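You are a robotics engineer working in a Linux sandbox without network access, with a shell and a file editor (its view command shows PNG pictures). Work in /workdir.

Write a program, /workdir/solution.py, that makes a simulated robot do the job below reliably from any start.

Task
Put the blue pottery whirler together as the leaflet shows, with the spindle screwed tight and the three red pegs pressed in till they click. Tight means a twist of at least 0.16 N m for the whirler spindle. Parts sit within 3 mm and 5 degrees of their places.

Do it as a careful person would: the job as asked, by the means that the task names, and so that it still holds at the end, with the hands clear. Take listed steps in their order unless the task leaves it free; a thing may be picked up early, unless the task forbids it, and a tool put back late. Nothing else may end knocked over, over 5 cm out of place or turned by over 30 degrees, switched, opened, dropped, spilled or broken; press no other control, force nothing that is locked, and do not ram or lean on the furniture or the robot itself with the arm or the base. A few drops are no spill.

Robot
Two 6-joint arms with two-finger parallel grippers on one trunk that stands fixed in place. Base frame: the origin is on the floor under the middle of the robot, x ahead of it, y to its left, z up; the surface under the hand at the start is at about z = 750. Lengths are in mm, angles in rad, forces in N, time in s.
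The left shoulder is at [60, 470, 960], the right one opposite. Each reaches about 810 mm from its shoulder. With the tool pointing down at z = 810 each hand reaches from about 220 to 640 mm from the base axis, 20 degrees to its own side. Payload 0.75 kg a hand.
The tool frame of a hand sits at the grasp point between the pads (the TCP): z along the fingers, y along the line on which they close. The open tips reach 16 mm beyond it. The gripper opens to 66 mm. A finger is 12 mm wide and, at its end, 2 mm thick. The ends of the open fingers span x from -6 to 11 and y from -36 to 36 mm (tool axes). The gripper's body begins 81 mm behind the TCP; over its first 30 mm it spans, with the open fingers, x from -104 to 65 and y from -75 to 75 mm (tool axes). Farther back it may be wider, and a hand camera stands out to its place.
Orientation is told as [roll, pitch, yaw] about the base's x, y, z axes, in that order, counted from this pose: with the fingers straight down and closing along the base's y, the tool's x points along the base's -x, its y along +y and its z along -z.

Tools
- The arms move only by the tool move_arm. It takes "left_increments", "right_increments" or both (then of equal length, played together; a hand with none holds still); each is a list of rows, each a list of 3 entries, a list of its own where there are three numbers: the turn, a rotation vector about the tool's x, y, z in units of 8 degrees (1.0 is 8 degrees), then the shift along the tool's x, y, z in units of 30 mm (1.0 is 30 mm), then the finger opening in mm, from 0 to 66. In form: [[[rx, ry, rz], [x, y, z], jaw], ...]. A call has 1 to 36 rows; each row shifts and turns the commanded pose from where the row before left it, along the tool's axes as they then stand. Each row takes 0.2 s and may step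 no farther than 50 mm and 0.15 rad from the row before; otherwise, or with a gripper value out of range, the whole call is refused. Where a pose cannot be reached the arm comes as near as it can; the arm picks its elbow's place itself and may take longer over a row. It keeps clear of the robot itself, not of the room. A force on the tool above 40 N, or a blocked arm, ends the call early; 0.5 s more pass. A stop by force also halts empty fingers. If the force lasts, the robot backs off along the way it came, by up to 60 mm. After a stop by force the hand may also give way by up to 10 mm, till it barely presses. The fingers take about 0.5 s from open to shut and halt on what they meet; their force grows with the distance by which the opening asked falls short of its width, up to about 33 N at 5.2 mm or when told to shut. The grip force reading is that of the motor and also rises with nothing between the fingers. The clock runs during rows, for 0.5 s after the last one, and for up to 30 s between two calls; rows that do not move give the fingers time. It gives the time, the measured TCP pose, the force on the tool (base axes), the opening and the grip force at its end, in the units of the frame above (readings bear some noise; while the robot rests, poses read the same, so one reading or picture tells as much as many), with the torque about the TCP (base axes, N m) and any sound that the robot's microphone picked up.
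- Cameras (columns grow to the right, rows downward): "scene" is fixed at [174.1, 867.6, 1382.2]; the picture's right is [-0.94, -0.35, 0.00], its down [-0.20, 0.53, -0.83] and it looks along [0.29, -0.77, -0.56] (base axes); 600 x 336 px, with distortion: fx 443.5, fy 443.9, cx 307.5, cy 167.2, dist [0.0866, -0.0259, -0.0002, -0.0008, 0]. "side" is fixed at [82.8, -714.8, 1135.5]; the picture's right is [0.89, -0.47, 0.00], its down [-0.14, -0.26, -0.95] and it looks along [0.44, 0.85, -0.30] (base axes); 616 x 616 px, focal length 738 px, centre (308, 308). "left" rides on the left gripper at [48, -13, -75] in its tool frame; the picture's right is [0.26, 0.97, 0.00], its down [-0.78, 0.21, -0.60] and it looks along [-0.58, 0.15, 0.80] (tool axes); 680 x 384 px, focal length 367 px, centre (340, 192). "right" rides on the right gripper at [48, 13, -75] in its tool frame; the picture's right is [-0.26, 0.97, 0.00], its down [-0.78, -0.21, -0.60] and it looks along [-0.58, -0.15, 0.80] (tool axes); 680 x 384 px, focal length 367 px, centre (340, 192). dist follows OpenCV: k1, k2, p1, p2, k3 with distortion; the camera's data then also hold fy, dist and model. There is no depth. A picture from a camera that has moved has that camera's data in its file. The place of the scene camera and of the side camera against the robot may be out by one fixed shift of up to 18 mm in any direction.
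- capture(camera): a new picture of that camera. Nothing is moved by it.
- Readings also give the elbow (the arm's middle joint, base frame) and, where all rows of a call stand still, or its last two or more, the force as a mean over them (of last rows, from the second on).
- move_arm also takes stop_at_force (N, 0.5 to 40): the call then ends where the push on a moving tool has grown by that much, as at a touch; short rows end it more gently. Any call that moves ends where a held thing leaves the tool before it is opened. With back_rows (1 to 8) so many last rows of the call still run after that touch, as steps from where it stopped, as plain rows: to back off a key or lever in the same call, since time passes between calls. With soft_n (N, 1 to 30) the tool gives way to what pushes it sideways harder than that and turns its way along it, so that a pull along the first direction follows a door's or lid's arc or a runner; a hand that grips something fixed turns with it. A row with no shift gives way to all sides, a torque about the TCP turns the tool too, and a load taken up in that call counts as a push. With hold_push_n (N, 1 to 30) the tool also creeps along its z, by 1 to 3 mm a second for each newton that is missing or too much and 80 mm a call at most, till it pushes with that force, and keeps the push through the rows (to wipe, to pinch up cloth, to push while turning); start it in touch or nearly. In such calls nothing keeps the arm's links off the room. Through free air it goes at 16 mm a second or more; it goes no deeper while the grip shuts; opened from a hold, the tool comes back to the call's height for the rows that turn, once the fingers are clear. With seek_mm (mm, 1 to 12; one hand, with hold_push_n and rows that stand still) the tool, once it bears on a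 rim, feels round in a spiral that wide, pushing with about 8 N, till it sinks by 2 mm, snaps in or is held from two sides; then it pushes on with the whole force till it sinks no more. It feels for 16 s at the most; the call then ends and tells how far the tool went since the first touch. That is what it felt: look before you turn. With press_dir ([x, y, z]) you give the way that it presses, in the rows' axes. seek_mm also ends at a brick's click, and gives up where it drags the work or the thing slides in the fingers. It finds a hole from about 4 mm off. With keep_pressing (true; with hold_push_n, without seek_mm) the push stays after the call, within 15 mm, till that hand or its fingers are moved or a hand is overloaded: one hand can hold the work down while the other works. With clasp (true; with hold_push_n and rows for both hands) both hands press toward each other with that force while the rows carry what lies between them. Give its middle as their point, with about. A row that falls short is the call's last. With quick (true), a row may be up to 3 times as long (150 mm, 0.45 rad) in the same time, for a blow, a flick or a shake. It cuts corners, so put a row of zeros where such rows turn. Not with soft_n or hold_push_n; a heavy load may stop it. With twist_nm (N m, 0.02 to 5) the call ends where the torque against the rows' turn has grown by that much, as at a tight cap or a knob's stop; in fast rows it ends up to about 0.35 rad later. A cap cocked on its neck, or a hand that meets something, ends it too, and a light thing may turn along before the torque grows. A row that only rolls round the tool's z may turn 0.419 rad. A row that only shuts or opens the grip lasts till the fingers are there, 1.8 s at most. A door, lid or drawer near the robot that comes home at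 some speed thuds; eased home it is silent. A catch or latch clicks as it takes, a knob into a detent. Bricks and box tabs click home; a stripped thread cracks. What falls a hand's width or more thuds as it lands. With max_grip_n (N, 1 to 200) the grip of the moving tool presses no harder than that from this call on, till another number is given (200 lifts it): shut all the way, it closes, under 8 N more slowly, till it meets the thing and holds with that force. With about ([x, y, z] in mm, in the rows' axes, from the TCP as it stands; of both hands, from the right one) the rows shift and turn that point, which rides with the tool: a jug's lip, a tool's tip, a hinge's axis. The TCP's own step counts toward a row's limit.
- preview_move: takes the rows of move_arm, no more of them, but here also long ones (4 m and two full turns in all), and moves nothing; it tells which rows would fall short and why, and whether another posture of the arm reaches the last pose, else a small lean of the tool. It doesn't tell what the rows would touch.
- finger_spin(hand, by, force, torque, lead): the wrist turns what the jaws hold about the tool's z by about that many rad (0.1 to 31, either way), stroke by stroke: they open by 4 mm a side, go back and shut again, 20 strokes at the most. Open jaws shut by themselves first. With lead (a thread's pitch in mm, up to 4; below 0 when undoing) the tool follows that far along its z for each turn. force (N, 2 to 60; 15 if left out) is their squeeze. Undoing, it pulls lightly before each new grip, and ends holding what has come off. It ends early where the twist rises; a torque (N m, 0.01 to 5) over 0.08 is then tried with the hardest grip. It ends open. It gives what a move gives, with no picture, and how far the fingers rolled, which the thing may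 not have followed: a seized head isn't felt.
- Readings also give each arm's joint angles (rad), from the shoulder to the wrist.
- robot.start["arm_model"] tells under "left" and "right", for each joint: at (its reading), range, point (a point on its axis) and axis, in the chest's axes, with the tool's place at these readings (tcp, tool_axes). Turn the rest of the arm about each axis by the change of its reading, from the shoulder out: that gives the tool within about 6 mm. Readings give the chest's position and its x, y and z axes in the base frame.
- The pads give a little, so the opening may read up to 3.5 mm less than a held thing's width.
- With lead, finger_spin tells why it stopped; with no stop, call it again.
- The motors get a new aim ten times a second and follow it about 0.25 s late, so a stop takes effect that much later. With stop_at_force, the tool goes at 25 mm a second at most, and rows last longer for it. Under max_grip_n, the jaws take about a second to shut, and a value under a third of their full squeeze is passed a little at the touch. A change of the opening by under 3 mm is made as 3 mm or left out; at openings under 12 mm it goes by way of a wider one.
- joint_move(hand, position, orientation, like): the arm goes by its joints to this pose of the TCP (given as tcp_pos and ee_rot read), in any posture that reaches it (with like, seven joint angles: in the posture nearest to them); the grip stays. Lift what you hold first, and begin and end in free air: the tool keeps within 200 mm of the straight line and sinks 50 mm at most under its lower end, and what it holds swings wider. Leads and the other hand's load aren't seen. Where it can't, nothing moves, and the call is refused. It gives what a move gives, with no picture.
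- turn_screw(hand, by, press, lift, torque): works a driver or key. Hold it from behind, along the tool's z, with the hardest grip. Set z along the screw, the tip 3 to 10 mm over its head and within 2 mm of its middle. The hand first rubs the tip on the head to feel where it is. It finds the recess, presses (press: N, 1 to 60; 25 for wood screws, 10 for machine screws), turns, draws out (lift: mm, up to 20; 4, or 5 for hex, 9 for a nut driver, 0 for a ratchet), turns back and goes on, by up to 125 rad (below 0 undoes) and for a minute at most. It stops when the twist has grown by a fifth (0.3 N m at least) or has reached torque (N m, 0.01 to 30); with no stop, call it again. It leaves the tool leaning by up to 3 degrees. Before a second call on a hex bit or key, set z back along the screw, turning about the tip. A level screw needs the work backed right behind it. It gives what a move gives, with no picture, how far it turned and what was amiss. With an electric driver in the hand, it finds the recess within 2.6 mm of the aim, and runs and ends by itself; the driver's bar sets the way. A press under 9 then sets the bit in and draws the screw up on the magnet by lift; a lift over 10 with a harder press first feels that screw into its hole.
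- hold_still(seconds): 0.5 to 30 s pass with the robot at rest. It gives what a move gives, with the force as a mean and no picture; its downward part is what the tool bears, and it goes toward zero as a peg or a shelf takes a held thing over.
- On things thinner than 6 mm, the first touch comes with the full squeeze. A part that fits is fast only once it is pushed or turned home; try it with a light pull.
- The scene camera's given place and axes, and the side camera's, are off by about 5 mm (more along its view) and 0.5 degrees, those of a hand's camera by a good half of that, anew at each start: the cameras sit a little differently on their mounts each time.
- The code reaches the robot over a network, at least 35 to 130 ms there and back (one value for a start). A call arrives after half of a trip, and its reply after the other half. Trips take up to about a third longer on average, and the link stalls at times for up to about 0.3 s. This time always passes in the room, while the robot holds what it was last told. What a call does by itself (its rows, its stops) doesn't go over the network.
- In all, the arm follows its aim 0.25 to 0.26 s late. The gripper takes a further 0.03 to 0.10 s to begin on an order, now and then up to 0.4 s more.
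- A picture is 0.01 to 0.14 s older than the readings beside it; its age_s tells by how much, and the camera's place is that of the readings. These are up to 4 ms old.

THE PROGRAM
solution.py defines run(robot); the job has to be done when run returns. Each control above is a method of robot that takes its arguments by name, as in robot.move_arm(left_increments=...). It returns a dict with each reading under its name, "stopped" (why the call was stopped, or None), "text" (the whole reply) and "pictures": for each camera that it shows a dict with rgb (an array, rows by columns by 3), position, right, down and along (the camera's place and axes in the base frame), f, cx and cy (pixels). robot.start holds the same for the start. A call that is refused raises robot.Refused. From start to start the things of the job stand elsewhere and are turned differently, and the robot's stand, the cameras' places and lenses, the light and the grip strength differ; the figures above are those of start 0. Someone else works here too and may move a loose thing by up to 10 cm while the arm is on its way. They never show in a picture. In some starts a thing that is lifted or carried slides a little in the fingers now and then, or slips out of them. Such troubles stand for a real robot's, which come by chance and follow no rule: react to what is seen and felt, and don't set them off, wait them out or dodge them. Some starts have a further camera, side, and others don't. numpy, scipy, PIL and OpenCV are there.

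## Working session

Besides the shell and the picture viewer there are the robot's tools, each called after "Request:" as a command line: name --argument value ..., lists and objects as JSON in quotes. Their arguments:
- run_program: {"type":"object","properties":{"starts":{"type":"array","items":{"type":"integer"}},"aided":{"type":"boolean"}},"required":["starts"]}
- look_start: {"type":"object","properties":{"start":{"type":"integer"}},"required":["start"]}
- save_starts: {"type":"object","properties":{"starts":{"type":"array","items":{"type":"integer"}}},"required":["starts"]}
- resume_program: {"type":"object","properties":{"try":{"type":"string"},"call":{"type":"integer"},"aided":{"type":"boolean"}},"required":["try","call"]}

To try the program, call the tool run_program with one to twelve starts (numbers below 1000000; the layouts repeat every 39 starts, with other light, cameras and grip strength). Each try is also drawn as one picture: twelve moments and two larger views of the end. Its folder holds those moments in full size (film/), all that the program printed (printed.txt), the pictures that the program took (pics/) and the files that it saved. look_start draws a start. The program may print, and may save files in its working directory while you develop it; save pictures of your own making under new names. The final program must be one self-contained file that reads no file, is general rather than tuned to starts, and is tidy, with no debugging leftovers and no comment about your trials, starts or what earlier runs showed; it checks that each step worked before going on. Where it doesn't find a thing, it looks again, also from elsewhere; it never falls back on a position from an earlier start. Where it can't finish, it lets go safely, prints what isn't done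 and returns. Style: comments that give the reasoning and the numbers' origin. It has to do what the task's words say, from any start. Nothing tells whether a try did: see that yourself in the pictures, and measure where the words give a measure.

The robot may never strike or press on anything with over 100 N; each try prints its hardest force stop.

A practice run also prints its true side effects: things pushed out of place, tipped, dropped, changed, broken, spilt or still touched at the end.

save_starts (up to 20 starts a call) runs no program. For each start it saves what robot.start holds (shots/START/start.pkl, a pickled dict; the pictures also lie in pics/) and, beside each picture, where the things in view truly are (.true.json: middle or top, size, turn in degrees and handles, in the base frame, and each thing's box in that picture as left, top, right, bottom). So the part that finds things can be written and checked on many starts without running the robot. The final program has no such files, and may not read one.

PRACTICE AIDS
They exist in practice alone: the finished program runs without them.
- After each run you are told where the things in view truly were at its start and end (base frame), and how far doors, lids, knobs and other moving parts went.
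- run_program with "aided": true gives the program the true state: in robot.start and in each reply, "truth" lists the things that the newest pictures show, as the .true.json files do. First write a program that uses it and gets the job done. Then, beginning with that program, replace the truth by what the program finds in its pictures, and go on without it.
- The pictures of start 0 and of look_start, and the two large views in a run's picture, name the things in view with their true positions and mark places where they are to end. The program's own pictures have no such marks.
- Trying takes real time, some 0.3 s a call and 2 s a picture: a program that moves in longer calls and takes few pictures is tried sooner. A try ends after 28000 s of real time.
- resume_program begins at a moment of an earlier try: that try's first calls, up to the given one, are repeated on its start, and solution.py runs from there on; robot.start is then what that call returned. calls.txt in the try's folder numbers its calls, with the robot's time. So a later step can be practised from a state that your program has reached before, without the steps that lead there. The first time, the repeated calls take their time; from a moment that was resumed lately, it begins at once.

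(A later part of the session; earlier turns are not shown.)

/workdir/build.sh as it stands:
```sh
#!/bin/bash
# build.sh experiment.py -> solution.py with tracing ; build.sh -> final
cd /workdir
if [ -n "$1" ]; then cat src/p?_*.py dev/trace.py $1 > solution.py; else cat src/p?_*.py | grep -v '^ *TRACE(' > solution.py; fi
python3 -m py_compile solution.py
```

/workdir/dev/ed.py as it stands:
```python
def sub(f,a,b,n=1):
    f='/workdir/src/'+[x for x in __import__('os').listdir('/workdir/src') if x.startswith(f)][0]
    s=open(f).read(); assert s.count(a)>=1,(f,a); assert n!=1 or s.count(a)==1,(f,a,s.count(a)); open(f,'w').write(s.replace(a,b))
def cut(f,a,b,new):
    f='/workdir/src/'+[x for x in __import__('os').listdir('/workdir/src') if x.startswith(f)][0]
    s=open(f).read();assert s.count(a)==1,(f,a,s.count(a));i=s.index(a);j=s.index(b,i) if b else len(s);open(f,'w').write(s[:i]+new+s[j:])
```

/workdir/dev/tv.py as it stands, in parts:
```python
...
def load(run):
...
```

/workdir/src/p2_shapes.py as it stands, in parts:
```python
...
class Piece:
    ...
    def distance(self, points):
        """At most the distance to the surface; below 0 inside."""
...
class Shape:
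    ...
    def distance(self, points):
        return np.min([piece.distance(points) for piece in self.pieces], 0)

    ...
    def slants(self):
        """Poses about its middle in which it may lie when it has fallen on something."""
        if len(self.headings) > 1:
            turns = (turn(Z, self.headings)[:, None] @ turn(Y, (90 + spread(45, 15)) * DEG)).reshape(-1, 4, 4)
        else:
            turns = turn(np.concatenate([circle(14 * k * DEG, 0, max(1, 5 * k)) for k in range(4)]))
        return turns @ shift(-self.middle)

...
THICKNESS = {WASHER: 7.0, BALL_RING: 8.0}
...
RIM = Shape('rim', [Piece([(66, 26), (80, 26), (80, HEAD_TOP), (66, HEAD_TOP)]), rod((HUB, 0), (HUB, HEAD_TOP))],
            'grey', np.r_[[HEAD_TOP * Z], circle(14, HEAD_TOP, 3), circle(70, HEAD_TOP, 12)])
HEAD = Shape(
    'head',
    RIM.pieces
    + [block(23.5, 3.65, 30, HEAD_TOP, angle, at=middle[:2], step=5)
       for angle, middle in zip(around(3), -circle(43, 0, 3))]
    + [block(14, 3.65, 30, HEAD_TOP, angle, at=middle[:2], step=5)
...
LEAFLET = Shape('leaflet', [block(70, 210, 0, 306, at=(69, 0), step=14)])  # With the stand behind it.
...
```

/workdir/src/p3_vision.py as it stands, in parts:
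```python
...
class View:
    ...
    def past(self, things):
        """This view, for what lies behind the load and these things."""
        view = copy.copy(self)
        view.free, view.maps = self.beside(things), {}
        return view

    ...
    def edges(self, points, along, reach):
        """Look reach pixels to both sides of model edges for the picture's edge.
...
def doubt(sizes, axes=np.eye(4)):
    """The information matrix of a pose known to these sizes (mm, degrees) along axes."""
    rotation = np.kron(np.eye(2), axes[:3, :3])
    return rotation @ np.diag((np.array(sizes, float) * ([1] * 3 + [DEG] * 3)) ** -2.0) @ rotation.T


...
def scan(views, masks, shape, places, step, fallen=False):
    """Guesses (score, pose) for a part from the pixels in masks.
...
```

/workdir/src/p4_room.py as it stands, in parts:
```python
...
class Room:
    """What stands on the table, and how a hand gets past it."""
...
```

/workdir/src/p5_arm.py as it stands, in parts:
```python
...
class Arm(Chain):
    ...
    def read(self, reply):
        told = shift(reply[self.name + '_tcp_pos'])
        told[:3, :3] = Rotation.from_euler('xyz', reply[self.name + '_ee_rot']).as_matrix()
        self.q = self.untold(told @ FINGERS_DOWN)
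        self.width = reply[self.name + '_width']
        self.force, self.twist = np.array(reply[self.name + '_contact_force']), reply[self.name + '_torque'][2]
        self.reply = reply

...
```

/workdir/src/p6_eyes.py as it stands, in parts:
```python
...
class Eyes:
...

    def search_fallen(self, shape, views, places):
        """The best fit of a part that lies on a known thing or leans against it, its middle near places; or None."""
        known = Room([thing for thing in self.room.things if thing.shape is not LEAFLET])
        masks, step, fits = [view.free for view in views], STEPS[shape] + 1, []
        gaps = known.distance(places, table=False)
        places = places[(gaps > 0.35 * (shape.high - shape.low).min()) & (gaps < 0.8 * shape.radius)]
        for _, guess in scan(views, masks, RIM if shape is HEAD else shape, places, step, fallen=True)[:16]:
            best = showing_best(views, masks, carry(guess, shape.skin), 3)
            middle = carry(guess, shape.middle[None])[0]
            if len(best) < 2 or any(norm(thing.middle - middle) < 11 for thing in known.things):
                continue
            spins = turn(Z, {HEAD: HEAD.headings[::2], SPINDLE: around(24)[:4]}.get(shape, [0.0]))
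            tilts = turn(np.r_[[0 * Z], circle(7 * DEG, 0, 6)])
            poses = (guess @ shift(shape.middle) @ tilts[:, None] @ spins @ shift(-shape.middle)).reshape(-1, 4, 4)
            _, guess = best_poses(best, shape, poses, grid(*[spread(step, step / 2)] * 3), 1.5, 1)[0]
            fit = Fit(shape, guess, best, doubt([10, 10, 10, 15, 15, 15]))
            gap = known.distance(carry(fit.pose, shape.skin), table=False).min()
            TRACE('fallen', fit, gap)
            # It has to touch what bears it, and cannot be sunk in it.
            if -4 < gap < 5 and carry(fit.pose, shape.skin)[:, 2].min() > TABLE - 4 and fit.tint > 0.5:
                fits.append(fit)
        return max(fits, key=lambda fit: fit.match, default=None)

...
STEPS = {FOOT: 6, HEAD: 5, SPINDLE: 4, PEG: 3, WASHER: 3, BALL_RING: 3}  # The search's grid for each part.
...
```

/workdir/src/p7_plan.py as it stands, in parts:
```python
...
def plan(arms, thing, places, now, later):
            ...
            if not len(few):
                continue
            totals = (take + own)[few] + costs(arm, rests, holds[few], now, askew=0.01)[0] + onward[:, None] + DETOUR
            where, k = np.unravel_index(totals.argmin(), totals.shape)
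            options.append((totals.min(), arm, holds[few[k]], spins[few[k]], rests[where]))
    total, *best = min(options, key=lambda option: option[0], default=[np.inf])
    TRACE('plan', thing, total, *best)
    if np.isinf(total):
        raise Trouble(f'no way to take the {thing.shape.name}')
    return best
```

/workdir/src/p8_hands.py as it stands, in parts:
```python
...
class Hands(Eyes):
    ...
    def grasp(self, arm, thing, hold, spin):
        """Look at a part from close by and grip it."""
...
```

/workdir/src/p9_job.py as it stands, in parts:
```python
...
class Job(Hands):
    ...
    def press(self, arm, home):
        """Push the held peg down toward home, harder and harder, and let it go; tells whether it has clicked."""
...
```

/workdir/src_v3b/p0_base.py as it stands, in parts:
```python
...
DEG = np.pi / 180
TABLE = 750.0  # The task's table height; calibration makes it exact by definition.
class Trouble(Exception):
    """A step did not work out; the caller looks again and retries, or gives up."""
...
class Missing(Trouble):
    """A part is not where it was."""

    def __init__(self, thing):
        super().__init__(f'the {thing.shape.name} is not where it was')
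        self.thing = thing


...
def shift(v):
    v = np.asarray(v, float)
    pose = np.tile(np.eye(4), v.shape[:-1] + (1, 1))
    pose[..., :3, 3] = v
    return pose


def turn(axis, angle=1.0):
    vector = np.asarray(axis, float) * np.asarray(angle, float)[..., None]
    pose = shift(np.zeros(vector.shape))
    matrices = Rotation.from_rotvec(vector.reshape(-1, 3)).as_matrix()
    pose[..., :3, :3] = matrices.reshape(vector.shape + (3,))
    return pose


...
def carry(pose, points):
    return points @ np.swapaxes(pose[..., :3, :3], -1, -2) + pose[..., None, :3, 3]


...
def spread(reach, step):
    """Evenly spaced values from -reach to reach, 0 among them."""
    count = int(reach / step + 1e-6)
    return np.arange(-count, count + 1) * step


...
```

```bash
cd /workdir; sed -n 1,270p src/p9*
```

```text
# -------------------------------------------------------------------- the job

# Heights over the table in the finished whirler: each part rests on the one below.
SPINDLE_SEAT = FOOT_TOP - HEX_BOTTOM
SPINDLE_START = SPINDLE_SEAT + 7  # Where the thread begins to take.
SHAFT_TOP = SPINDLE_SEAT + SPINDLE_TOP
HEAD_SEAT = SPINDLE_SEAT + HEX_TOP + 2 * THICKNESS[WASHER] + THICKNESS[BALL_RING]


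class Job(Hands):
    """The steps of the leaflet."""

    def __init__(self, robot):
        super().__init__(robot)
        self.stack = []  # The parts that are on the foot.
        self.head = None  # The head, once it is among them.
        self.astray = []  # Parts that have to be found again.
        self.undone = ['spindle screwed tight', 'first washer', 'ball ring', 'second washer', 'head',
                       'first peg', 'second peg', 'third peg']

    def seat(self, height):
        return shift(spot(self.foot.pose) + height * Z)

    def look_at_whirler(self, arm, near=None):
        """Look at the whirler past whatever the hand holds, from a posture near this one if one is given."""
        for attempt in range(4):
            mark = self.head or self.foot
            if near is None or attempt % 2:
                q = self.stands(arm, mark.middle + 25 * Z, (170, 260), 60, 25, 3000)
            else:
                q = near + self.chance.normal(size=(3000, 6)) * 75 / LEVERS
                q = q[arm.leeway(q) > 0.02]
            optics, cameras = self.optics, arm.camera(q)
            pixels = optics.pixels(carry(inv(cameras), carry(mark.pose, mark.shape.skin[::2])))
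            shown = optics.look_up(optics.between_fingers(arm, arm.width if arm.load else OPEN, arm.load), pixels).mean(1)
            sight = spot(cameras) - mark.middle
            costs = (-4 * shown + norm(sight, axis=1) / 150 + np.abs(unit(sight)[:, 2] - 0.75) * 2
                     + np.abs((q - (arm.q if near is None else near)) * LEVERS).max(1) / 250)
            if not self.go_to_best(arm, q, costs):
                raise Trouble('no place to see the whirler from')
            view = self.look(arm)
            if self.see_whirler(view):
                return view
            if attempt or not arm.load:  # A load may just have been in the way.
                self.find_whirler()
        raise Trouble('the whirler does not show clearly')

    def see_whirler(self, view):
        """Bring the places of the foot and all that is on it up to date, if the view shows it."""
        if self.head:
            fit = self.refit(self.head, view.past([]), 6, spread(60, 3) * DEG, doubt([10, 10, 1.5, 1, 1, 15]))
        else:
            level = Thing(FOOT, shift(np.r_[self.foot.middle[:2], TABLE]))
            fit = self.refit(level, view.past(self.stack), 6)
        TRACE('whirler', self.head or self.foot, fit)
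        seen = fit.match > 0.5 and fit.tint > 0.45 and fit.match * fit.visible > 0.11
        if seen:
            self.move_whirler(fit.pose)
            # The head looks the same after a third of a turn, but for the pegs that are in.
            pegs = np.reshape([part.middle for part in self.stack if part.shape is PEG], (-1, 3))
            poses = fit.pose @ turn(Z, around(3))
            red = view.look_up(view.colour('red'), view.project(carry(poses @ inv(fit.pose), pegs)), 0.3).sum(1)
            if red.max() > red[0] + 0.8:
                self.move_whirler(poses[red.argmax()])
        return seen

    def move_whirler(self, pose):
        """Note that the whirler's widest part has this pose."""
        mark = self.head or self.foot
        step = between(mark.pose, pose) * [1, 1, 1, 0, 0, mark is self.head]
        change = nudge(mark.pose, step) @ inv(mark.pose)
        for thing in [self.foot] + self.stack:
            thing.pose = (change if thing.shape in (HEAD, PEG) else shift(step[:3])) @ thing.pose

    def find_whirler(self):
        mark, things = self.head or self.foot, self.room.things
        self.room.things = [thing for thing in things if thing not in [self.foot] + self.stack]
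        try:
            tall = max(carry(thing.pose, thing.shape.skin)[:, 2].max() for thing in [self.foot] + self.stack) - TABLE
            self.move_whirler(self.look_for(mark.shape, [HEAD_SEAT if self.head else 0], mark.middle, tall)[0])
        finally:
            self.room.things = things if self.foot in things else things + [self.foot]

    def fetch(self, thing, places):
        """Take a part in a grip that suits one of places, laying it down first if need be; gives the arm."""
        for _ in range(4):
            arm, hold, spin, rest = plan(self.arms, thing, places, self.besides(thing), self.besides(thing))
            self.take(arm, thing, hold, spin)
            if rest is None:
                return arm
            self.lay_down(arm, rest[None])
        raise Trouble(f'no good grip on the {thing.shape.name}')

    def insert(self, arm, places, entry, point):
        """Start the load into or onto the whirler, which its point meets entry above one of places.

        Gives that place, and how far the load has gone in.
        """
        for _ in range(4):
            place = self.best_put(arm, places())
            view = self.look_at_whirler(arm, arm.solve(shift((entry + 40) * Z) @ place @ inv(arm.load.pose)))
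            self.check_grip(arm)
            self.see_load(arm, view)
            place = self.best_put(arm, places())
            arm.shunned.append(place @ inv(arm.load.pose))
            self.travel(arm, arm.solve(shift((entry + 22) * Z) @ place @ inv(arm.load.pose)))
            self.hover(arm, shift((entry + 10) * Z) @ place, point, 2.0)
            # One picture of both from here leaves out what the calibration has missed.
            view = self.look(arm)
            self.check_grip(arm)
            if self.see_load(arm, view) and arm.load.shape is SPINDLE:
                continue  # It has slid, and against the foot its mirroring sides show too faintly to say how.
            mark = self.head or self.foot
            group = Group([mark] + [thing for thing in [self.foot] + self.stack if thing is not mark])
            fit = Fit(group, mark.pose, [view.past([])], doubt([1, 1, 0.7, 0.2, 0.2, 2 if self.head else 0.01]), 1.5)
            TRACE('group', between(mark.pose, fit.pose) * [1, 1, 1, 57, 57, 57], fit.match, fit.visible)
            if fit.match > 0.4:
                place = fit.pose @ inv(mark.pose) @ place
            place = aligned(shift(spot(place)), arm.pose @ arm.load.pose)
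            self.hover(arm, shift((entry + 4) * Z) @ place, point, 1.0)
            off = self.feel_in(arm, shift(entry * Z) @ place, point)
            TRACE('inserted', entry, off)
            if -off[2] > {SPINDLE: 1, PEG: 1.5}.get(arm.load.shape, 2.5):
                arm.shunned.pop()
                # Sight and touch are about equally good, so the place is taken half way between them.
                return shift(off * [0.5, 0.5, 0]) @ place, -off[2]
            self.line(arm, shift(25 * Z) @ arm.pose, 12)
        raise Trouble(f'the {arm.load.shape.name} does not go into its place')

    def height_on_shaft(self, part, height, view):
        """How far over its seat at this height a view shows a ring or the head on the shaft, or None."""
        tilts = turn(np.r_[[0 * Z], circle(10 * DEG, 0, 6), circle(21 * DEG, 0, 10)]) if part.shape in THICKNESS else turn(Z, part.shape.headings)
        rises = grid([0], [0], np.arange(-1, SHAFT_TOP - height + 2))
        fits = [Fit(part.shape, guess, [view], doubt([1.5, 1.5, 2, 4, 4, 10]), 2)
                for _, guess in best_poses([view], part.shape, self.seat(height) @ tilts, rises, 1, 2)]
        fit = max(fits, key=lambda fit: fit.match)
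        TRACE('on shaft', height, fit)
        rise = spot(fit.pose)[2] - spot(self.seat(height))[2]
        if fit.match < 0.5 or fit.tint < 0.45 or rise < -3.5:
            return None
        part.pose = fit.pose
        return rise

    def comb_down(self, part, height):
        """Push a ring or the head that hangs on the shaft down to its seat, with a finger on each side."""
        arm, top = self.left, height + part.shape.high[2]
        arm.jaw = 23
        # If it hangs askew, one finger has to meet its high side.
        across = np.arctan2(part.pose[1, 2], part.pose[0, 2]) + np.array([-0.5, 0.5]) * np.pi
        tools = self.seat(top + FINGERTIP) @ turn(Z, across) @ FINGERS_DOWN @ shift(-PAD_X * X)
        goal = tools[np.abs(arm.solve(tools)[:, 5]).argmin()]
        rise = max(SHAFT_TOP, part.middle[2] - TABLE + part.shape.high[2]) - top + 10
        self.travel(arm, arm.solve(shift((rise + 25) * Z) @ goal))
        arm.settle(shift(rise * Z) @ goal, within=1.2)
        for left in np.arange(rise, -6, -6):
            self.line(arm, shift(left * Z) @ goal, 10, free=False)
        self.line(arm, shift((rise + 25) * Z) @ goal)

    def seated(self, part, height):
        """Look whether a ring or the head is on the shaft, and if so see that it is all the way down."""
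        for attempt in range(4):
            others = self.besides(part)
            self.room.things = others + [Thing(part.shape, self.seat(SHAFT_TOP))]
            try:
                q = self.stands(self.left, spot(self.seat(height + 20)), (150, 210) if part.shape in THICKNESS else (220, 280), 55, 25, 3000)
                if not self.go_to_best(self.left, q, np.abs((q - self.left.q) * LEVERS).max(1)):
                    raise Trouble('no place to see the whirler from')
            finally:
                self.room.things = others
            rise = self.height_on_shaft(part, height, self.look(self.left))
            if rise is not None and rise < 2.5:
                return True
            if rise is not None:
                self.room.things.append(part)
                self.comb_down(part, height)
            elif attempt:
                return False
        raise Lost(f'the {part.shape.name} is jammed on the shaft')

    def slip_on(self, part, height):
        """Slide a ring or the head down the shaft to this height."""
        def places():
            return self.seat(height)[None] @ turn(Z, around(18)[:3] if part.shape is HEAD else [0.0])

        if part not in self.stack:
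            arm = self.fetch(part, places())
            entry = SHAFT_TOP - height
            place, depth = self.insert(arm, places, entry, 0 * Z)
            # A ring that has swung in the pads would only be wedged tighter by more pushing.
            left = entry - depth if depth < 4.5 else self.lower(arm, place, entry - 9)
            if left < entry - 8:
                left = self.lower(arm, place, 2, 12)
            TRACE('left', left)
            self.let_go(arm, shift(left * Z) @ place)
            rise = self.height_on_shaft(part, height, self.look(arm))
            if (left > 3 or rise is None or rise > 2.5) and not self.seated(part, height):
                raise Missing(part)
            self.note_on_whirler(part, height)

    def note_on_whirler(self, part, height):
        part.pose = aligned(self.seat(height), part.pose)
        self.room.things = self.besides(part) + [part]
        self.stack.append(part)
        if part.shape is HEAD:
            self.head = part

    def mount_place(self):
        """Where the foot must stand for the left hand to work on it from straight above."""
        here, shoulder = spot(self.foot.pose), spot(self.left.shoulder)
        # With its wrist 400 over the table, the arm reaches 556 from the shoulder.
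        if apart(here, shoulder) < 556:
            return here
        places = here + grid(spread(200, 8), spread(200, 8), [0])
        places = places[(np.abs(apart(places, shoulder) - 525) < 15) & (places[:, 0] > self.room.of(LEAFLET)[0].pose[0, 3] - 330)]
        ways = np.linspace(here, places, 12)[2:]
        # Small parts can be taken out of the way; the others must be passed by.
        large = Room([thing for thing in self.room.things if thing.shape in (BOARD, HEAD)])
        small = Room(self.room.of(PEG) + self.room.of(SPINDLE) + self.room.of(LEAFLET))
        tight = [np.maximum(need - room.distance(ways + height * Z, table=False), 0).max(0)
                 for room, height, need in ((large, 12, 85), (large, 33, 85), (small, 8, 85))]
        return places[(apart(places, here) + 20 * tight[0] + 20 * tight[1] + 0.5 * tight[2]).argmin()]

    def relay(self, part, places, later):
        """Move a part, if need be, to where it can be fetched for one of places when these things stand round it."""
        for _ in range(3):
            arm, hold, spin, rest = plan(self.arms, part, places, self.besides(part), later)
            if rest is None:
                return
            self.take(arm, part, hold, spin)
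            self.lay_down(arm, rest[None])

    def clear_way(self, place):
        """Move the spindle and the pegs out of the foot's way to place."""
        feet = [Thing(FOOT, pose) for pose in shift(np.linspace(spot(self.foot.pose), place, 5)[1:])]
        for part in self.room.of(PEG) + self.room.of(SPINDLE):
            if Room(feet).distance(carry(part.pose, part.shape.skin), table=False).min() < 8:
                places = place + (BOSSES + (HEAD_SEAT - PEG_SHOULDER) * Z if part.shape is PEG else [SPINDLE_START * Z])
                self.relay(part, shift(places), [thing for thing in self.besides(part) if thing is not self.foot] + feet)

    def ready_pegs(self):
        """The head on the whirler will bar the way to pegs behind it, so those are moved first."""
        head = Thing(HEAD, self.seat(HEAD_SEAT))
        for peg in self.room.of(PEG):
            later = [thing for thing in self.besides(peg) if thing.shape is not HEAD] + [head]
            self.relay(peg, head.pose @ shift(BOSSES - PEG_SHOULDER * Z), later)

    def drag_foot(self, place):
        """The foot is too heavy to lift, but it slides when pulled by its boss with about 20 N."""
        arm, holds = self.left, HOLDS[FOOT]
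        poses = shift(np.linspace(spot(self.foot.pose), place, 3))
        tools = poses[:, None, None] @ turn(Z, around(72)) @ np.array([hold.tool for hold in holds])[:, None]
        costs = effort(arm, tools, holds[0].jaw, self.besides(self.foot), 0.01).sum(0)
        how, spin = np.unravel_index(costs.argmin(), costs.shape)
        TRACE('drag', place, costs.min(), holds[how])
        if np.isinf(costs.min()):
            raise Trouble('no way to pull the foot within reach')
        self.grasp(arm, self.foot, holds[how], turn(Z, around(72)[spin]))
        goal = shift(place - spot(self.foot.pose)) @ arm.pose
        for _ in range(30):
            way = between(arm.pose, goal)
            if norm(way[:2]) < 8:
                break
            pull = arm.bend(15 * unit(way[:3] * [1, 1, 0]), arm.hold.pad)
            self.line(arm, nudge(goal, -way * [1, 1, 0, 0, 0, 0] * max(1 - 20 / norm(way[:2]), 0)), 6, free=False, bend=pull)
            TRACE('pull', between(arm.pose, goal)[:3], arm.force, arm.width)
            self.check_grip(arm)
        self.line(arm, arm.pose, 6, free=False)
        self.let_go(arm, shift(np.r_[spot(arm.pose @ arm.load.pose)[:2], TABLE]))
        self.look_at_whirler(arm)
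```

```bash
cd /workdir; sed -n 271,521p src/p9*; cat dev/e15.py dev/e19.py dev/trace.py dev/ed.py dev/t.sh
```

```text
    def make_ready(self):
        for _ in range(4):
            place = self.mount_place()
            if apart(place, self.foot.middle) < 1:
                return
            self.clear_way(place)
            self.drag_foot(place)
        raise Trouble('the foot does not come within reach')

    def stand_spindle(self, spindle):
        """Set the spindle's thread into the foot's hole, where it stands by itself."""
        def places():
            return self.seat(SPINDLE_START)[None]

        arm = self.fetch(spindle, places())
        self.let_go(arm, self.insert(arm, places, FOOT_TOP - SPINDLE_TIP - SPINDLE_START, SPINDLE_TIP * Z)[0])
        self.stack.append(spindle)

    def see_spindle(self, spindle, view):
        """Fit the spindle's height and the turn of its hexagon; gives how far it is from home."""
        poses = self.seat(SPINDLE_SEAT) @ turn(Z, around(60)[:10])
        guess = best_poses([view], SPINDLE, poses, grid(spread(2, 1), spread(2, 1), np.arange(-1, 9.5)), 1, 1)[0][1]
        fit = Fit(SPINDLE, guess, [view], doubt([0.5, 0.5, 3, 2, 2, 10]), 1.5)
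        TRACE('spindle', fit)
        if fit.match < 0.5:
            raise Missing(spindle)
        left = spot(fit.pose)[2] - spot(self.seat(SPINDLE_SEAT))[2]
        spindle.pose = aligned(shift(spot(fit.pose) + max(-left, 0) * Z), fit.pose)
        return left

    def over_spindle(self, spindle, tips, spins, roll):
        """The left hand's pose on the spindle's axis with its fingertips at this height on it, nearest to a roll."""
        tools = spindle.pose @ shift((tips + FINGERTIP) * Z) @ turn(Z, spins) @ FINGERS_DOWN
        return tools[np.abs(self.left.solve(tools)[:, 5] - roll).argmin()]

    def screw_in(self, spindle):
        """Run the spindle down by its shaft, in strokes of the wrist."""
        arm = self.left
        self.see_spindle(spindle, self.look_at_whirler(arm))
        arm.jaw = OPEN
        self.travel(arm, arm.solve(self.over_spindle(spindle, HEX_TOP + 6, around(72), 2.7) @ LAST_LOOK))
        arm.jaw = 34
        self.line(arm, self.over_spindle(spindle, HEX_TOP + 18, around(72), 2.7))
        # The thread has 7 to go at 1.5 a turn, and a stroke is 5.4 rad: six strokes, if none slips.
        for stroke in range(12):
            miss = arm.settle(self.over_spindle(spindle, HEX_TOP + 7, around(720), 2.7), within=1.0)
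            arm.grip(0)
            width = arm.width
            home = not arm.roll(-2.7, 0.2, twist_nm=0.12)
            TRACE('stroke', miss[:3], width, arm.twist, arm.force, home)
            arm.grip(30, 2)
            arm.roll(2.7, 0.4)
            left = self.see_spindle(spindle, self.look(arm))
            if left < (3 if home or stroke > 6 else 0):
                return
        raise Trouble('the spindle does not run down')

    def twist_home(self):
        """Turn the gripped hexagon on for one stroke; tells whether it has become tight.

        The twist reading holds about 0.13 N m of the wrist's own friction and as
        much noise. So 0.42 in the mean of three is well over the 0.16 asked for, and
        not much more can be had: the foot turns along on the table.
        """
        arm, twists = self.left, []
        stopped = not arm.roll(-2.0, 0.06, twist_nm=0.15)
        while stopped and len(twists) < 16 and not (len(twists) > 2 and np.mean(twists[-3:]) > 0.42):
            arm.roll(arm.aim[5] - 0.02 * (arm.twist < 0.5), 0.03)
            twists.append(arm.twist)
            TRACE('tighten', arm.q[5], (arm.aim[5] - arm.q[5]) * 1000, arm.twist)
        arm.roll(arm.q[5], 0.05)
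        return stopped and np.mean(twists[-3:]) > 0.34

    def tighten(self, spindle):
        """The pads slip on the round shaft, so the last twist is given on the hexagon."""
        arm = self.left
        for _ in range(6):
            goal = self.over_spindle(spindle, HEX_BOTTOM + 4, around(6) + 30 * DEG, 2.2)
            arm.jaw = 48
            self.line(arm, shift(20 * Z) @ goal)
            arm.settle(goal, within=1.2)
            arm.grip(0, 4)
            TRACE('hex', arm.width)
            tight = self.twist_home()
            arm.grip(48)
            self.line(arm, shift(30 * Z) @ arm.pose)
            arm.jaw = OPEN
            self.line(arm, shift(25 * Z) @ arm.pose)
            left = self.see_spindle(spindle, self.look(arm))
            TRACE('home', tight, left)
            if tight and left < 3:
                return
        raise Trouble('the spindle does not get tight')

    def mount_spindle(self, spindle):
        if spindle not in self.stack:
            self.make_ready()
            self.stand_spindle(spindle)
        self.screw_in(spindle)
        self.tighten(spindle)

    def free_bosses(self):
        places = self.head.pose @ shift(BOSSES - PEG_SHOULDER * Z)
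        return places[[all(apart(spot(place), part.middle) > 20 for part in self.stack if part.shape is PEG) for place in places]]

    def press(self, arm, home):
        """Push the held peg down toward home, harder and harder, and let it go; tells whether it has clicked."""
        goal, tip = home @ inv(arm.load.pose), carry(arm.load.pose, PEG_TIP * Z[None])[0]
        for force in range(6, 31, 3):  # The task's range for push fits.
            height = spot(arm.pose)[2] - spot(goal)[2]
            if arm.clicked or height < -6:  # So deep, the fingers must be sliding.
                break
            if force > 10 and height > 7:  # 9 N take a peg down to its catch.
                raise Trouble('the peg stands beside its hole')
            self.line(arm, shift((height - 1.5) * Z) @ goal, 4, free=False, bend=arm.bend(-force * Z, tip))
            TRACE('press', force, between(goal, arm.pose) * [1, 1, 1, 57, 57, 57], arm.force, arm.width, arm.clicked)
        self.line(arm, shift((spot(arm.pose) - spot(goal)) * Z) @ goal, 4, free=False)
        if not arm.clicked and self.see_load(arm, self.look(arm)) and lean(arm.pose @ arm.load.pose) > 10 * DEG:
            raise Trouble('the peg has swung out of its hole')
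        self.let_go(arm, home)
        return arm.clicked

    def height_in_boss(self, peg, places, view):
        """How far over its home a view shows a peg in one of these bosses, or None."""
        fits = [Fit(PEG, best_poses([view], PEG, place[None], grid([0], [0], np.arange(-1, 9)), 1, 1)[0][1],
                    [view], doubt([1, 1, 2, 2, 2, 1]), 1.5) for place in places]
        fit, place = max(zip(fits, places), key=lambda pair: pair[0].match * pair[0].tint)
        TRACE('in boss', between(place, fit.pose)[:3], fit)
        if fit.match < 0.4 or fit.tint < 0.5:
            return None
        peg.pose = shift((spot(fit.pose) - spot(place)) * Z) @ place
        return spot(peg.pose)[2] - spot(place)[2]

    def press_in(self, peg):
        """Set a peg into a free boss, if it is not yet in one, and press it till it has clicked and sits home."""
        arm, clicked = self.left, False
        if peg not in self.stack:
            arm = self.fetch(peg, self.free_bosses())
            home, _ = self.insert(arm, self.free_bosses, PEG_SHOULDER - PEG_TIP, PEG_TIP * Z)
            clicked = self.press(arm, home)
            self.stack.append(peg)
        for presses in range(4):
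            view = self.look_at_whirler(arm)
            homes = self.head.pose @ shift(BOSSES - PEG_SHOULDER * Z)
            rise = self.height_in_boss(peg, homes[[apart(spot(homes), peg.middle).argmin()]], view)
            if rise is None:
                raise Missing(peg)
            # A peg that has not clicked stands 3 high. Should the click have gone unheard, it is home after a second push.
            if (clicked and rise < 2.5) or (presses and rise < 1.5):
                return
            # It was pushed askew. Standing free in its hole, it is upright for a new grip.
            arm, hold, spin, _ = plan(self.arms, peg, peg.pose[None], self.besides(peg), self.besides(peg))
            self.grasp(arm, peg, hold, spin)
            clicked |= self.press(arm, shift(-rise * Z) @ arm.pose @ arm.load.pose)
        raise Trouble('the peg does not click')

    def find_again(self, part):
        """Find a part that was moved or has fallen."""
        if part is self.foot:
            return self.find_whirler()
        self.room.things = self.besides(part)
        if part in self.stack:
            self.stack.remove(part)
        height = self.next_height()
        if part.shape in (WASHER, BALL_RING, HEAD) and apart(part.middle, self.foot.middle) < 25 and self.seated(part, height):
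            return self.note_on_whirler(part, height)
        if part.shape is PEG and self.head and apart(part.middle, self.foot.middle) < 90:
            view = self.look_at_whirler(self.left)
            if self.height_in_boss(part, self.free_bosses(), view) is not None:
                self.room.things.append(part)
                return self.stack.append(part)
        pose, views = self.look_for(part.shape, [0, POST_TOP] if part.shape in THICKNESS else [0], part.middle, fallen=True)
        board, = self.room.of(BOARD)
        rings = [ring for ring in self.room.things + [part] if on_post(ring) and board.distance(ring.middle[None]) < 12]
        part.pose = pose
        self.room.things.append(part)
        if on_post(part) and apart(carry(board.pose, POSTS), part.middle).min() > 8:
            # A ring that sits at a post's height, but not on a known post, has been moved with its board.
            moved = self.find_board(part, views)
            if moved is not None:
                for ring in rings:
                    ring.pose = pose if ring is part else moved @ inv(board.pose) @ ring.pose
                board.pose = moved

    def next_height(self):
        return SPINDLE_SEAT + HEX_TOP + sum(THICKNESS.get(part.shape, 0) for part in self.stack)

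    def recover(self):
        """Get back to empty hands, with the place of every part known."""
        for arm in self.arms:
            self.astray += filter(None, [self.back_off(arm)])
        for arm in self.arms:
            self.empty(arm)
        while self.astray:
            self.find_again(self.astray[0])
            del self.astray[0]

    def attempt(self, step, *arguments):
        """Do a step; after trouble, put things right and do it again."""
        for tries in range(9):
            try:
                if tries:
                    self.recover()
                return step(*arguments)
            except (Trouble, self.robot.Refused, ValueError) as trouble:  # A fit to nothing is a ValueError.
                print(f'Trouble: {trouble}')
                TRACE('trouble', trouble, where())
                if isinstance(trouble, Missing) and trouble.thing not in self.astray:
                    self.astray.append(trouble.thing)
        raise Lost('the trouble does not end')

    def finish(self, step, *arguments):
        """Do the next step of the leaflet."""
        self.attempt(step, *arguments)
        print(f'Done: {self.undone.pop(0)}')
        TRACE('step', self)

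    def assemble(self):
        self.attempt(self.calibrate)
        self.attempt(self.survey)
        TRACE('things', *self.room.things)
        TRACE('step', self)
        room = self.room
        (spindle,), (ring,), (head,), washers = room.of(SPINDLE), room.of(BALL_RING), room.of(HEAD), room.of(WASHER)
        self.finish(self.mount_spindle, spindle)
        for part in (washers[0], ring, washers[1]):
            self.finish(self.slip_on, part, self.next_height())
        self.attempt(self.ready_pegs)
        self.finish(self.slip_on, head, HEAD_SEAT)
        # The right hand reaches only the bosses on its own side, so its pegs go first.
        for peg in sorted(room.of(PEG), key=lambda peg: peg.middle[1]):
            self.finish(self.press_in, peg)

    def withdraw(self):
        """End with both hands empty and clear of everything."""
        for arm in self.arms:
            for step in (self.back_off, self.empty, lambda arm: self.travel(arm, PARKED)):
                try:
                    step(arm)
                except (Trouble, self.robot.Refused, ValueError) as trouble:
                    print(f'Trouble: {trouble}')


def run(robot):
    job = Job(robot)
    try:
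        job.assemble()
    except Lost as reason:
        print(f'Giving up, since {reason}. Not done: {", ".join(job.undone)}.')
    finally:
        job.withdraw()
_run=run
def run(robot):
    try: _run(Counted(robot))
    except Exception as x: print('CRASH',repr(x),where())
    TRACE('end');save_log()
# deliberate drops
STATE='/workdir/runs/021_start7/state_331.pkl';N=6;SEED=1;WHAT=None
def run(robot):
    robot=Counted(robot);e=restore(STATE,robot);e.astray=[];rng=np.random.default_rng(SEED);r=e.room
    for k in range(N):
      try:
        if e.head: part=[p for p in r.of(PEG) if p not in e.stack];part=part[k%len(part)];places=e.free_bosses;entry=PEG_SHOULDER-PEG_TIP
        elif not e.stack:
            e.make_ready();part=r.of(SPINDLE)[0];places=lambda:e.seat(SPINDLE_START)[None];entry=2
        else:
            part=[p for p in r.of(BALL_RING)+r.of(WASHER) if p not in e.stack] if WHAT is None else r.of(HEAD);part=part[k%len(part)];ht=e.next_height();places=lambda:e.seat(ht)[None];entry=SHAFT_TOP-ht
        def go():
            arm=e.fetch(part,places());place=e.best_put(arm,places())
            off=np.r_[rng.normal(size=2)*rng.choice([6,25,50]),entry+rng.uniform(15,60)]
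            e.travel(arm,arm.solve(shift(off)@place@inv(arm.load.pose)));return arm
        arm=e.attempt(go);TRACE('DROP',arm.pose@arm.load.pose);arm.grip(arm.hold.jaw+6);arm.grip(0,5)
        e.attempt(e.recover)
        T=[t for t in robot.capture(camera='scene').get('truth',[]) if part.shape.name.split()[-1] in t['name']]
        T=min(T,key=lambda t:norm(t['centre']-part.middle)) if T else {}
        TRACE('FOUND',part.middle,part.pose[:3,2],T.get('centre'),T.get('tilt'))
      except Lost as x:
        TRACE('FOUND LOST',x,[(t['centre'],t.get('tilt')) for t in robot.capture(camera='scene').get('truth',[]) if part.shape.name.split()[-1] in t['name']]);e.astray=[]
        if not [p for p in r.of(part.shape) if p not in e.stack]: break
      except Exception as x: print('CRASH',repr(x),where());break
    save_log()
import pickle,time,os
np.set_printoptions(precision=2,suppress=True,linewidth=250)
class Counted:
    """counts calls as calls.txt does, logs replies"""
    n=0;clock=0
    def __init__(s,r): s.r=r;s.start=r.start;s.Refused=r.Refused
    def __getattr__(s,k):
        f=getattr(s.r,k)
        def g(**a):
            out=f(**a);Counted.n+=1;Counted.clock=out.get('clock',Counted.clock)
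            if k!='capture':
                extra=[l for l in out['text'].split('\n') if not l.startswith(('left','right','chest','clock'))]
                if extra: TRACE('TEXT',extra,[x for x in out if not x.startswith(('left','right','chest','clock','text','stopped','pictures'))])
                LOG.append((Counted.n,k,a,{x:y for x,y in out.items() if x!='pictures'}))
            return out
        return g
LOG=[]
def TRACE(tag,*a):
    def f(x):
        if isinstance(x,Fit): return f"[{getattr(x.shape,'name','')} {spot(x.pose)} z{x.pose[:3,2]} m{x.match:.2f} v{x.visible:.2f} t{x.tint:.2f}]"
        if isinstance(x,Hold): return f'H(w{x.thickness:.0f} jaw{x.jaw:.0f} h{carry(x.tool,x.pad[None])[0,2]:.0f} tilt{np.arctan2(x.tool[0,2],-x.tool[2,2])/DEG:.0f} c{x.cost:.1f})'
        if isinstance(x,Chain): return x.name
        if isinstance(x,Shape): return x.name
        if isinstance(x,Thing): return f"<{x.shape.name} {spot(x.pose)} z{x.pose[:3,2]}>"
        if isinstance(x,np.ndarray) and x.shape==(4,4): return f"P{spot(x)}z{x[:3,2]}"
        if isinstance(x,np.ndarray) and x.size>12: return f"rms{np.sqrt(np.mean(x**2)):.2f}"
        if isinstance(x,float): return f"{x:.2f}"
        return str(x)
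    with open('trace.txt','a') as o: print(f'#{Counted.n} t{Counted.clock:.0f} c{time.process_time():.0f}',tag,*map(f,a),file=o)
    if tag=='step': checkpoint(*a)
SHAPES={s.name:s for s in (FOOT,SPINDLE,PEG,WASHER,BALL_RING,HEAD,BOARD,LEAFLET,RIM,SHEET)}
class _P(pickle.Pickler):
    def persistent_id(s,o):
        if isinstance(o,Shape): return ('shape',o.name)
        if isinstance(o,Counted): return ('robot',)
        if isinstance(o,type) and o.__name__ in ('Thing','Room','Arm','Eyes','Job','Hands','View','Hold','Job'): return ('class',o.__name__)
def checkpoint(job,*a):
    views=job.views;job.views=[]
    with open(f'state_{Counted.n}.pkl','wb') as o: _P(o).dump(job)
    job.views=views;save_log()
def save_log(): pickle.dump(LOG,open('log.pkl','wb'))
def restore(path,robot):
    class U(pickle.Unpickler):
        def persistent_load(s,p): return SHAPES[p[1]] if p[0]=='shape' else robot if p[0]=='robot' else globals()[p[1]]
    Counted.n=int(path.split('_')[-1][:-4])
    e=U(open(path,'rb')).load()
    for a in e.arms:
        a.__dict__.setdefault('shunned',[]);a.__dict__.setdefault('clicked',False);q,w=a.q,a.width;a.read(robot.start);TRACE('restore',a,(a.q-q)*1000,a.width-w,robot.start.get('stopped'))
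        assert np.abs(a.q-q).max()<.04 and abs(a.width-w)<3,'replay differs'
    return e
def dump_views(e,name='views.pkl'):
    pickle.dump(dict(err=[a.error for a in e.arms],wood=[a.wood for a in e.arms],foot=e.foot.pose,views=[(v.arm.name,v.q,v.width,cv2.imencode('.png',v.rgb)[1]) for v in e.views]),open(name,'wb'))
_look=Eyes.look
def _traced_look(s,arm):
    v=_look(s,arm);os.makedirs('looks',exist_ok=True);cv2.imwrite(f'looks/{Counted.n}.png',v.rgb[...,::-1])
    pickle.dump(dict(arm=arm.name,q=v.q,width=v.width,err=arm.error,wood=arm.wood,focal=v.focal,centre=v.centre,load=v.load and (v.load.shape.name,v.load.pose),pad=getattr(arm,'hold',None) and arm.hold.pad,things=[(t.shape.name,t.pose) for t in s.room.things]),open(f'looks/{Counted.n}.pkl','wb'))
    return v
Eyes.look=_traced_look
def where():
    import traceback
    return ' '.join(l.split(', in ')[1]+':'+l.split('line ')[1].split(',')[0] for l in traceback.format_exc().split('\n') if ', in ' in l)
def sub(f,a,b,n=1):
    f='/workdir/src/'+[x for x in __import__('os').listdir('/workdir/src') if x.startswith(f)][0]
    s=open(f).read(); assert s.count(a)>=1,(f,a); assert n!=1 or s.count(a)==1,(f,a,s.count(a)); open(f,'w').write(s.replace(a,b))
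def cut(f,a,b,new):
    f='/workdir/src/'+[x for x in __import__('os').listdir('/workdir/src') if x.startswith(f)][0]
    s=open(f).read();assert s.count(a)==1,(f,a,s.count(a));i=s.index(a);j=s.index(b,i) if b else len(s);open(f,'w').write(s[:i]+new+s[j:])
#!/bin/bash
# t.sh RUN 'tag|tag' [width] [from] [to]
sed 's/\[ */[/g; s/  */ /g; s/ \]/]/g; s/-0\.\([] ]\)/0\1/g; s/\.\([] ]\)/\1/g; s/ t[0-9]* c[0-9]*//; s/z\[0 0 1\]//g; s/\([0-9][0-9][0-9]\)\.[0-9]*/\1/g; s/P\[0 0 0\] //; s/attempt:[0-9]* //; s/; the commanded pose is now the measured one//' /workdir/runs/$1/trace.txt | grep -E "^#[0-9]+ (${2:-.})" | awk -v a=${4:-0} -v b=${5:-99999} '{n=substr($1,2)+0; if(n>=a&&n<=b) print}' | cut -c1-${3:-150}
```

```bash
cd /workdir; cp -r src src_v4; cat > /tmp/e.py <<'EOF'
exec(open('/workdir/dev/ed.py').read())
sub('p0','''    """A part is not where it was."""

    def __init__(self, thing):
        super().__init__(f'the {thing.shape.name} is not where it was')
''','''    """A part has to be looked for anew."""

    def __init__(self, thing, why='is not where it was'):
        super().__init__(f'the {thing.shape.name} {why}')
''')
sub('p7',"raise Trouble(f'no way to take the {thing.shape.name}')","raise Missing(thing, 'cannot be gripped as it seems to lie')")
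sub('p2','''turns = (turn(Z, self.headings)[:, None] @ turn(Y, (90 + spread(45, 15)) * DEG)).reshape(-1, 4, 4)''',
'''turns = (turn(Z, self.headings)[:, None] @ turn(Y, (90 + spread(60, 15)) * DEG)).reshape(-1, 4, 4)
            turns = np.r_[turns, turn(Y, [0, np.pi])]''')
cut('p6','    def search_fallen(','        for _, guess in scan(views, masks, RIM if shape is HEAD else shape, places, step, fallen=True)','''    def search_fallen(self, shape, views, places):
        """The best fit of a part that lies on a known thing, leans or stands on end, its middle near places; or None."""
        known = Room([thing for thing in self.room.things if thing.shape is not LEAFLET])
        # Known parts of its own kind would lend it their colour and edges.
        twins = [thing for thing in known.things if thing.shape is shape or {shape, thing.shape} <= set(THICKNESS)]
        views = [view.past(twins) for view in views]
        masks, step, fits = [view.free for view in views], STEPS[shape] + 1, []
        gaps = np.minimum(known.distance(places, table=False), places[:, 2] - TABLE)
        places = places[(gaps > 0.35 * (shape.high - shape.low).min()) & (gaps < shape.radius)]
''')
sub('p6','''            gap = known.distance(carry(fit.pose, shape.skin), table=False).min()
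''','''            body = carry(fit.pose, shape.skin)
            gap = min(known.distance(body, table=False).min(), body[:, 2].min() - TABLE)
''')
sub('p6','''            if -4 < gap < 5 and carry(fit.pose, shape.skin)[:, 2].min() > TABLE - 4 and fit.tint > 0.5:
''','''            if -4 < gap < 5 and fit.tint > 0.5 and fit.visible > 0.5:
''')
sub('p9','np.arange(-1, 9)), 1, 1)[0][1],\n                    [view], doubt([1, 1, 2, 2, 2, 1])','np.arange(-1, 13)), 1, 1)[0][1],\n                    [view], doubt([1, 1, 2, 2, 2, 1])')
sub('p9','''            self.grasp(arm, peg, hold, spin)
            clicked |= self.press(arm, shift(-rise * Z) @ arm.pose @ arm.load.pose)
''','''            self.grasp(arm, peg, hold, spin)
            self.stack.remove(peg)
            clicked |= self.press(arm, shift(-rise * Z) @ arm.pose @ arm.load.pose)
            self.stack.append(peg)
''')
EOF
python3 /tmp/e.py; sed -i 's/^STATE=.*/STATE="\/workdir\/runs\/021_start7\/state_331.pkl";N=8;SEED=1;WHAT=None/' dev/e19.py; ./build.sh dev/e19.py
```

```text
(no output)
```

Request:
resume_program --try "021_start7" --call 331 --aided true

```text
start 7: the program ran to its end; ended at 1467 s after 426 calls; force stops 0; side effects: none; picture: runs/031_start7/film.png
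truly, at the start (base frame, mm): bearing washer middle [337.0, -121.0, 779.0], turned 82.0 degrees; ball ring middle [411.0, -131.0, 780.0], turned 82.0 degrees; bearing washer middle [486.0, -141.0, 779.0], turned 82.0 degrees; spoked whirler head middle [460.0, 312.0, 770.0], turned -83.0 degrees; whirler spindle middle [369.0, 10.0, 763.0], turned -86.0 degrees; centring peg middle [333.0, 69.0, 758.0], turned 86.0 degrees; centring peg middle [574.0, 95.0, 758.0], turned 145.0 degrees; centring peg middle [560.0, 37.0, 758.0], turned -50.0 degrees; whirler parts board middle [430.0, -103.0, 765.0], turned -98.0 degrees; cast whirler foot middle [460.0, 115.0, 771.0], turned -90.0 degrees
truly, at the end (base frame, mm): bearing washer middle [459.0, 115.0, 826.0], turned 103.0 degrees; ball ring middle [459.0, 115.0, 819.0], turned 18.0 degrees; bearing washer middle [460.0, 116.0, 811.0], turned 171.0 degrees; spoked whirler head middle [460.0, 115.0, 850.0], turned -111.0 degrees; whirler spindle middle [459.0, 115.0, 821.0], turned 76.0 degrees; centring peg middle [577.0, 114.0, 758.0], turned -57.0 degrees; centring peg middle [422.0, 74.0, 891.0], turned 63.0 degrees; centring peg middle [533.0, 96.0, 758.0], turned -10.0 degrees; cast whirler foot middle [459.0, 115.0, 771.0], turned -91.0 degrees; whirler parts board middle [429.0, -102.0, 765.0], turned -98.0 degrees; leaflet middle [763.0, 47.0, 883.0], turned -94.0 degrees
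Trouble: the peg cannot be gripped as it seems to lie
Trouble: the peg cannot be gripped as it seems to lie
Trouble: the peg cannot be gripped as it seems to lie
Trouble: the peg cannot be gripped as it seems to lie
Trouble: the peg cannot be gripped as it seems to lie
Trouble: the peg cannot be gripped as it seems to lie
Trouble: the peg cannot be gripped as it seems to lie
Trouble: the peg cannot be gripped as it seems to lie
Trouble: the peg cannot be gripped as it seems to lie
Trouble: the peg cannot be gripped as it seems to lie
Trouble: the peg cannot be gripped as it seems to lie
Trouble: the peg cannot be gripped as it seems to lie
Trouble: the peg cannot be gripped as it seems to lie
Trouble: the peg cannot be gripped as it seems to lie
Trouble: the peg cannot be gripped as it seems to lie
Trouble: the peg cannot be gripped as it seems to lie
Trouble: the peg cannot be gripped as it seems to lie
Trouble: the peg cannot be gripped as it seems to lie
Trouble: the peg cannot be gripped as it seems to lie
Trouble: the peg cannot be gripped as it seems to lie
Trouble: the peg cannot be gripped as it seems to lie
Trouble: the peg cannot be gripped as it seems to lie
Trouble: the peg cannot be gripped as it seems to lie
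Trouble: the peg cannot be gripped as it seems to lie
Trouble: the peg cannot be gripped as it seems to lie
Trouble: the peg cannot be gripped as it seems to lie
Trouble: the peg cannot be gripped as it seems to lie
```

```bash
cd /workdir; dev/t.sh 031_start7 'DROP|FOUND|in boss|trouble|plan' 170 | awk '!(/plan/ && /inf/ && n++>2) && !(/cannot be gripped/ && m++>1)' | head -70
```

```text
#331 plan <peg [339 69.81 758] z[-0.07 -1 0]> 2.03 right H(w16 jaw30 h5 tilt-55 c0.0) None
#346 DROP P[517 107 948]z[0.01 -0.01 1]
#354 in boss [-0.09 0.41 8.46] [peg [456 172 887] z[0.01 0 1] m0.41 v1.00 t0.50]
#355 FOUND [456 172 887] [0 0 1] [335, 187, 758] 90
#355 plan <peg [343 185 758] z[-0.5 -0.87 0]> 2.15 left H(w16 jaw30 h5 tilt46 c0.0) None
#369 DROP P[525 102 942]z[-0.01 0 1]
#377 in boss [-0.18 0.11 9.49] [peg [423 81.25 888] z[0.01 -0.02 1] m0.34 v1.00 t0.04]
#386 FOUND [528 101 890] [0 0.01 1] [521, 98.0, 891] 0
#386 plan <peg [341 280 758] z[0.87 0.5 0]> 1.78 left H(w16 jaw30 h5 tilt-42 c0.0) None
#397 DROP P[428 86.4 939]z[0 -0.01 1]
#405 in boss [0.12 -0.09 3.12] [peg [519 98.97 882] z[0 0.02 1] m0.40 v1.00 t0.04]
#425 FOUND [579 124 758] [-0.83 -0.55 0] [572, 121, 758] 90
#425 plan <peg [579 124 758] z[-0.83 -0.55 0]> inf left H(w16 jaw30 h5 tilt66 c0.0) None
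#425 trouble the peg cannot be gripped as it seems to lie go:2320 fetch:1810 plan:1524
#436 plan <peg [579 124 758] z[-0.84 -0.54 0]> inf left H(w16 jaw30 h5 tilt66 c0.0) None
#436 trouble the peg cannot be gripped as it seems to lie go:2320 fetch:1810 plan:1524
#443 plan <peg [578 126 757] z[-0.84 -0.54 0.08]> inf left H(w16 jaw30 h5 tilt66 c0.0) None
#509 FOUND LOST the trouble does not end [([572, 121, 758], 90), ([521, 98.0, 891], 0), ([289, -4.0, 758], 90)]
#509 plan <peg [528 101 890] z[0 0.01 1]> 1.62 left H(w16 jaw30 h5 tilt-42 c0.0) None
#519 DROP P[430 76.42 941]z[-0.01 0 1]
#527 in boss [0.14 0.07 8.6] [peg [519 98.7 887] z[0 -0.01 1] m0.43 v1.00 t0.04]
#546 FOUND [298 -4.17 758] [0.84 0.55 0] [289, -4.0, 758] 90
#546 plan <peg [298 -4.17 758] z[0.84 0.55 0]> 4.44 right H(w16 jaw30 h5 tilt-90 c0.0) P[314 27.54 758]z[0.5 -0.87 0]
#567 plan <peg [316 28.85 758] z[0.5 -0.87 0]> 1.93 right H(w16 jaw30 h5 tilt-55 c0.0) None
#576 DROP P[494 131 922]
#584 in boss [0.1 0.15 8.81] [peg [519 98.94 887] z[-0.01 0.01 1] m0.35 v1.00 t0.04]
#596 FOUND [540 100 758] [0.21 0.97 -0.15] [533, 96.0, 758] 90
#690 FOUND LOST the trouble does not end [([577, 114, 758], 90), ([422, 74.0, 891], 0), ([533, 96.0, 758], 90)]
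#757 FOUND LOST the trouble does not end [([577, 114, 758], 90), ([422, 74.0, 891], 0), ([533, 96.0, 758], 90)]
```

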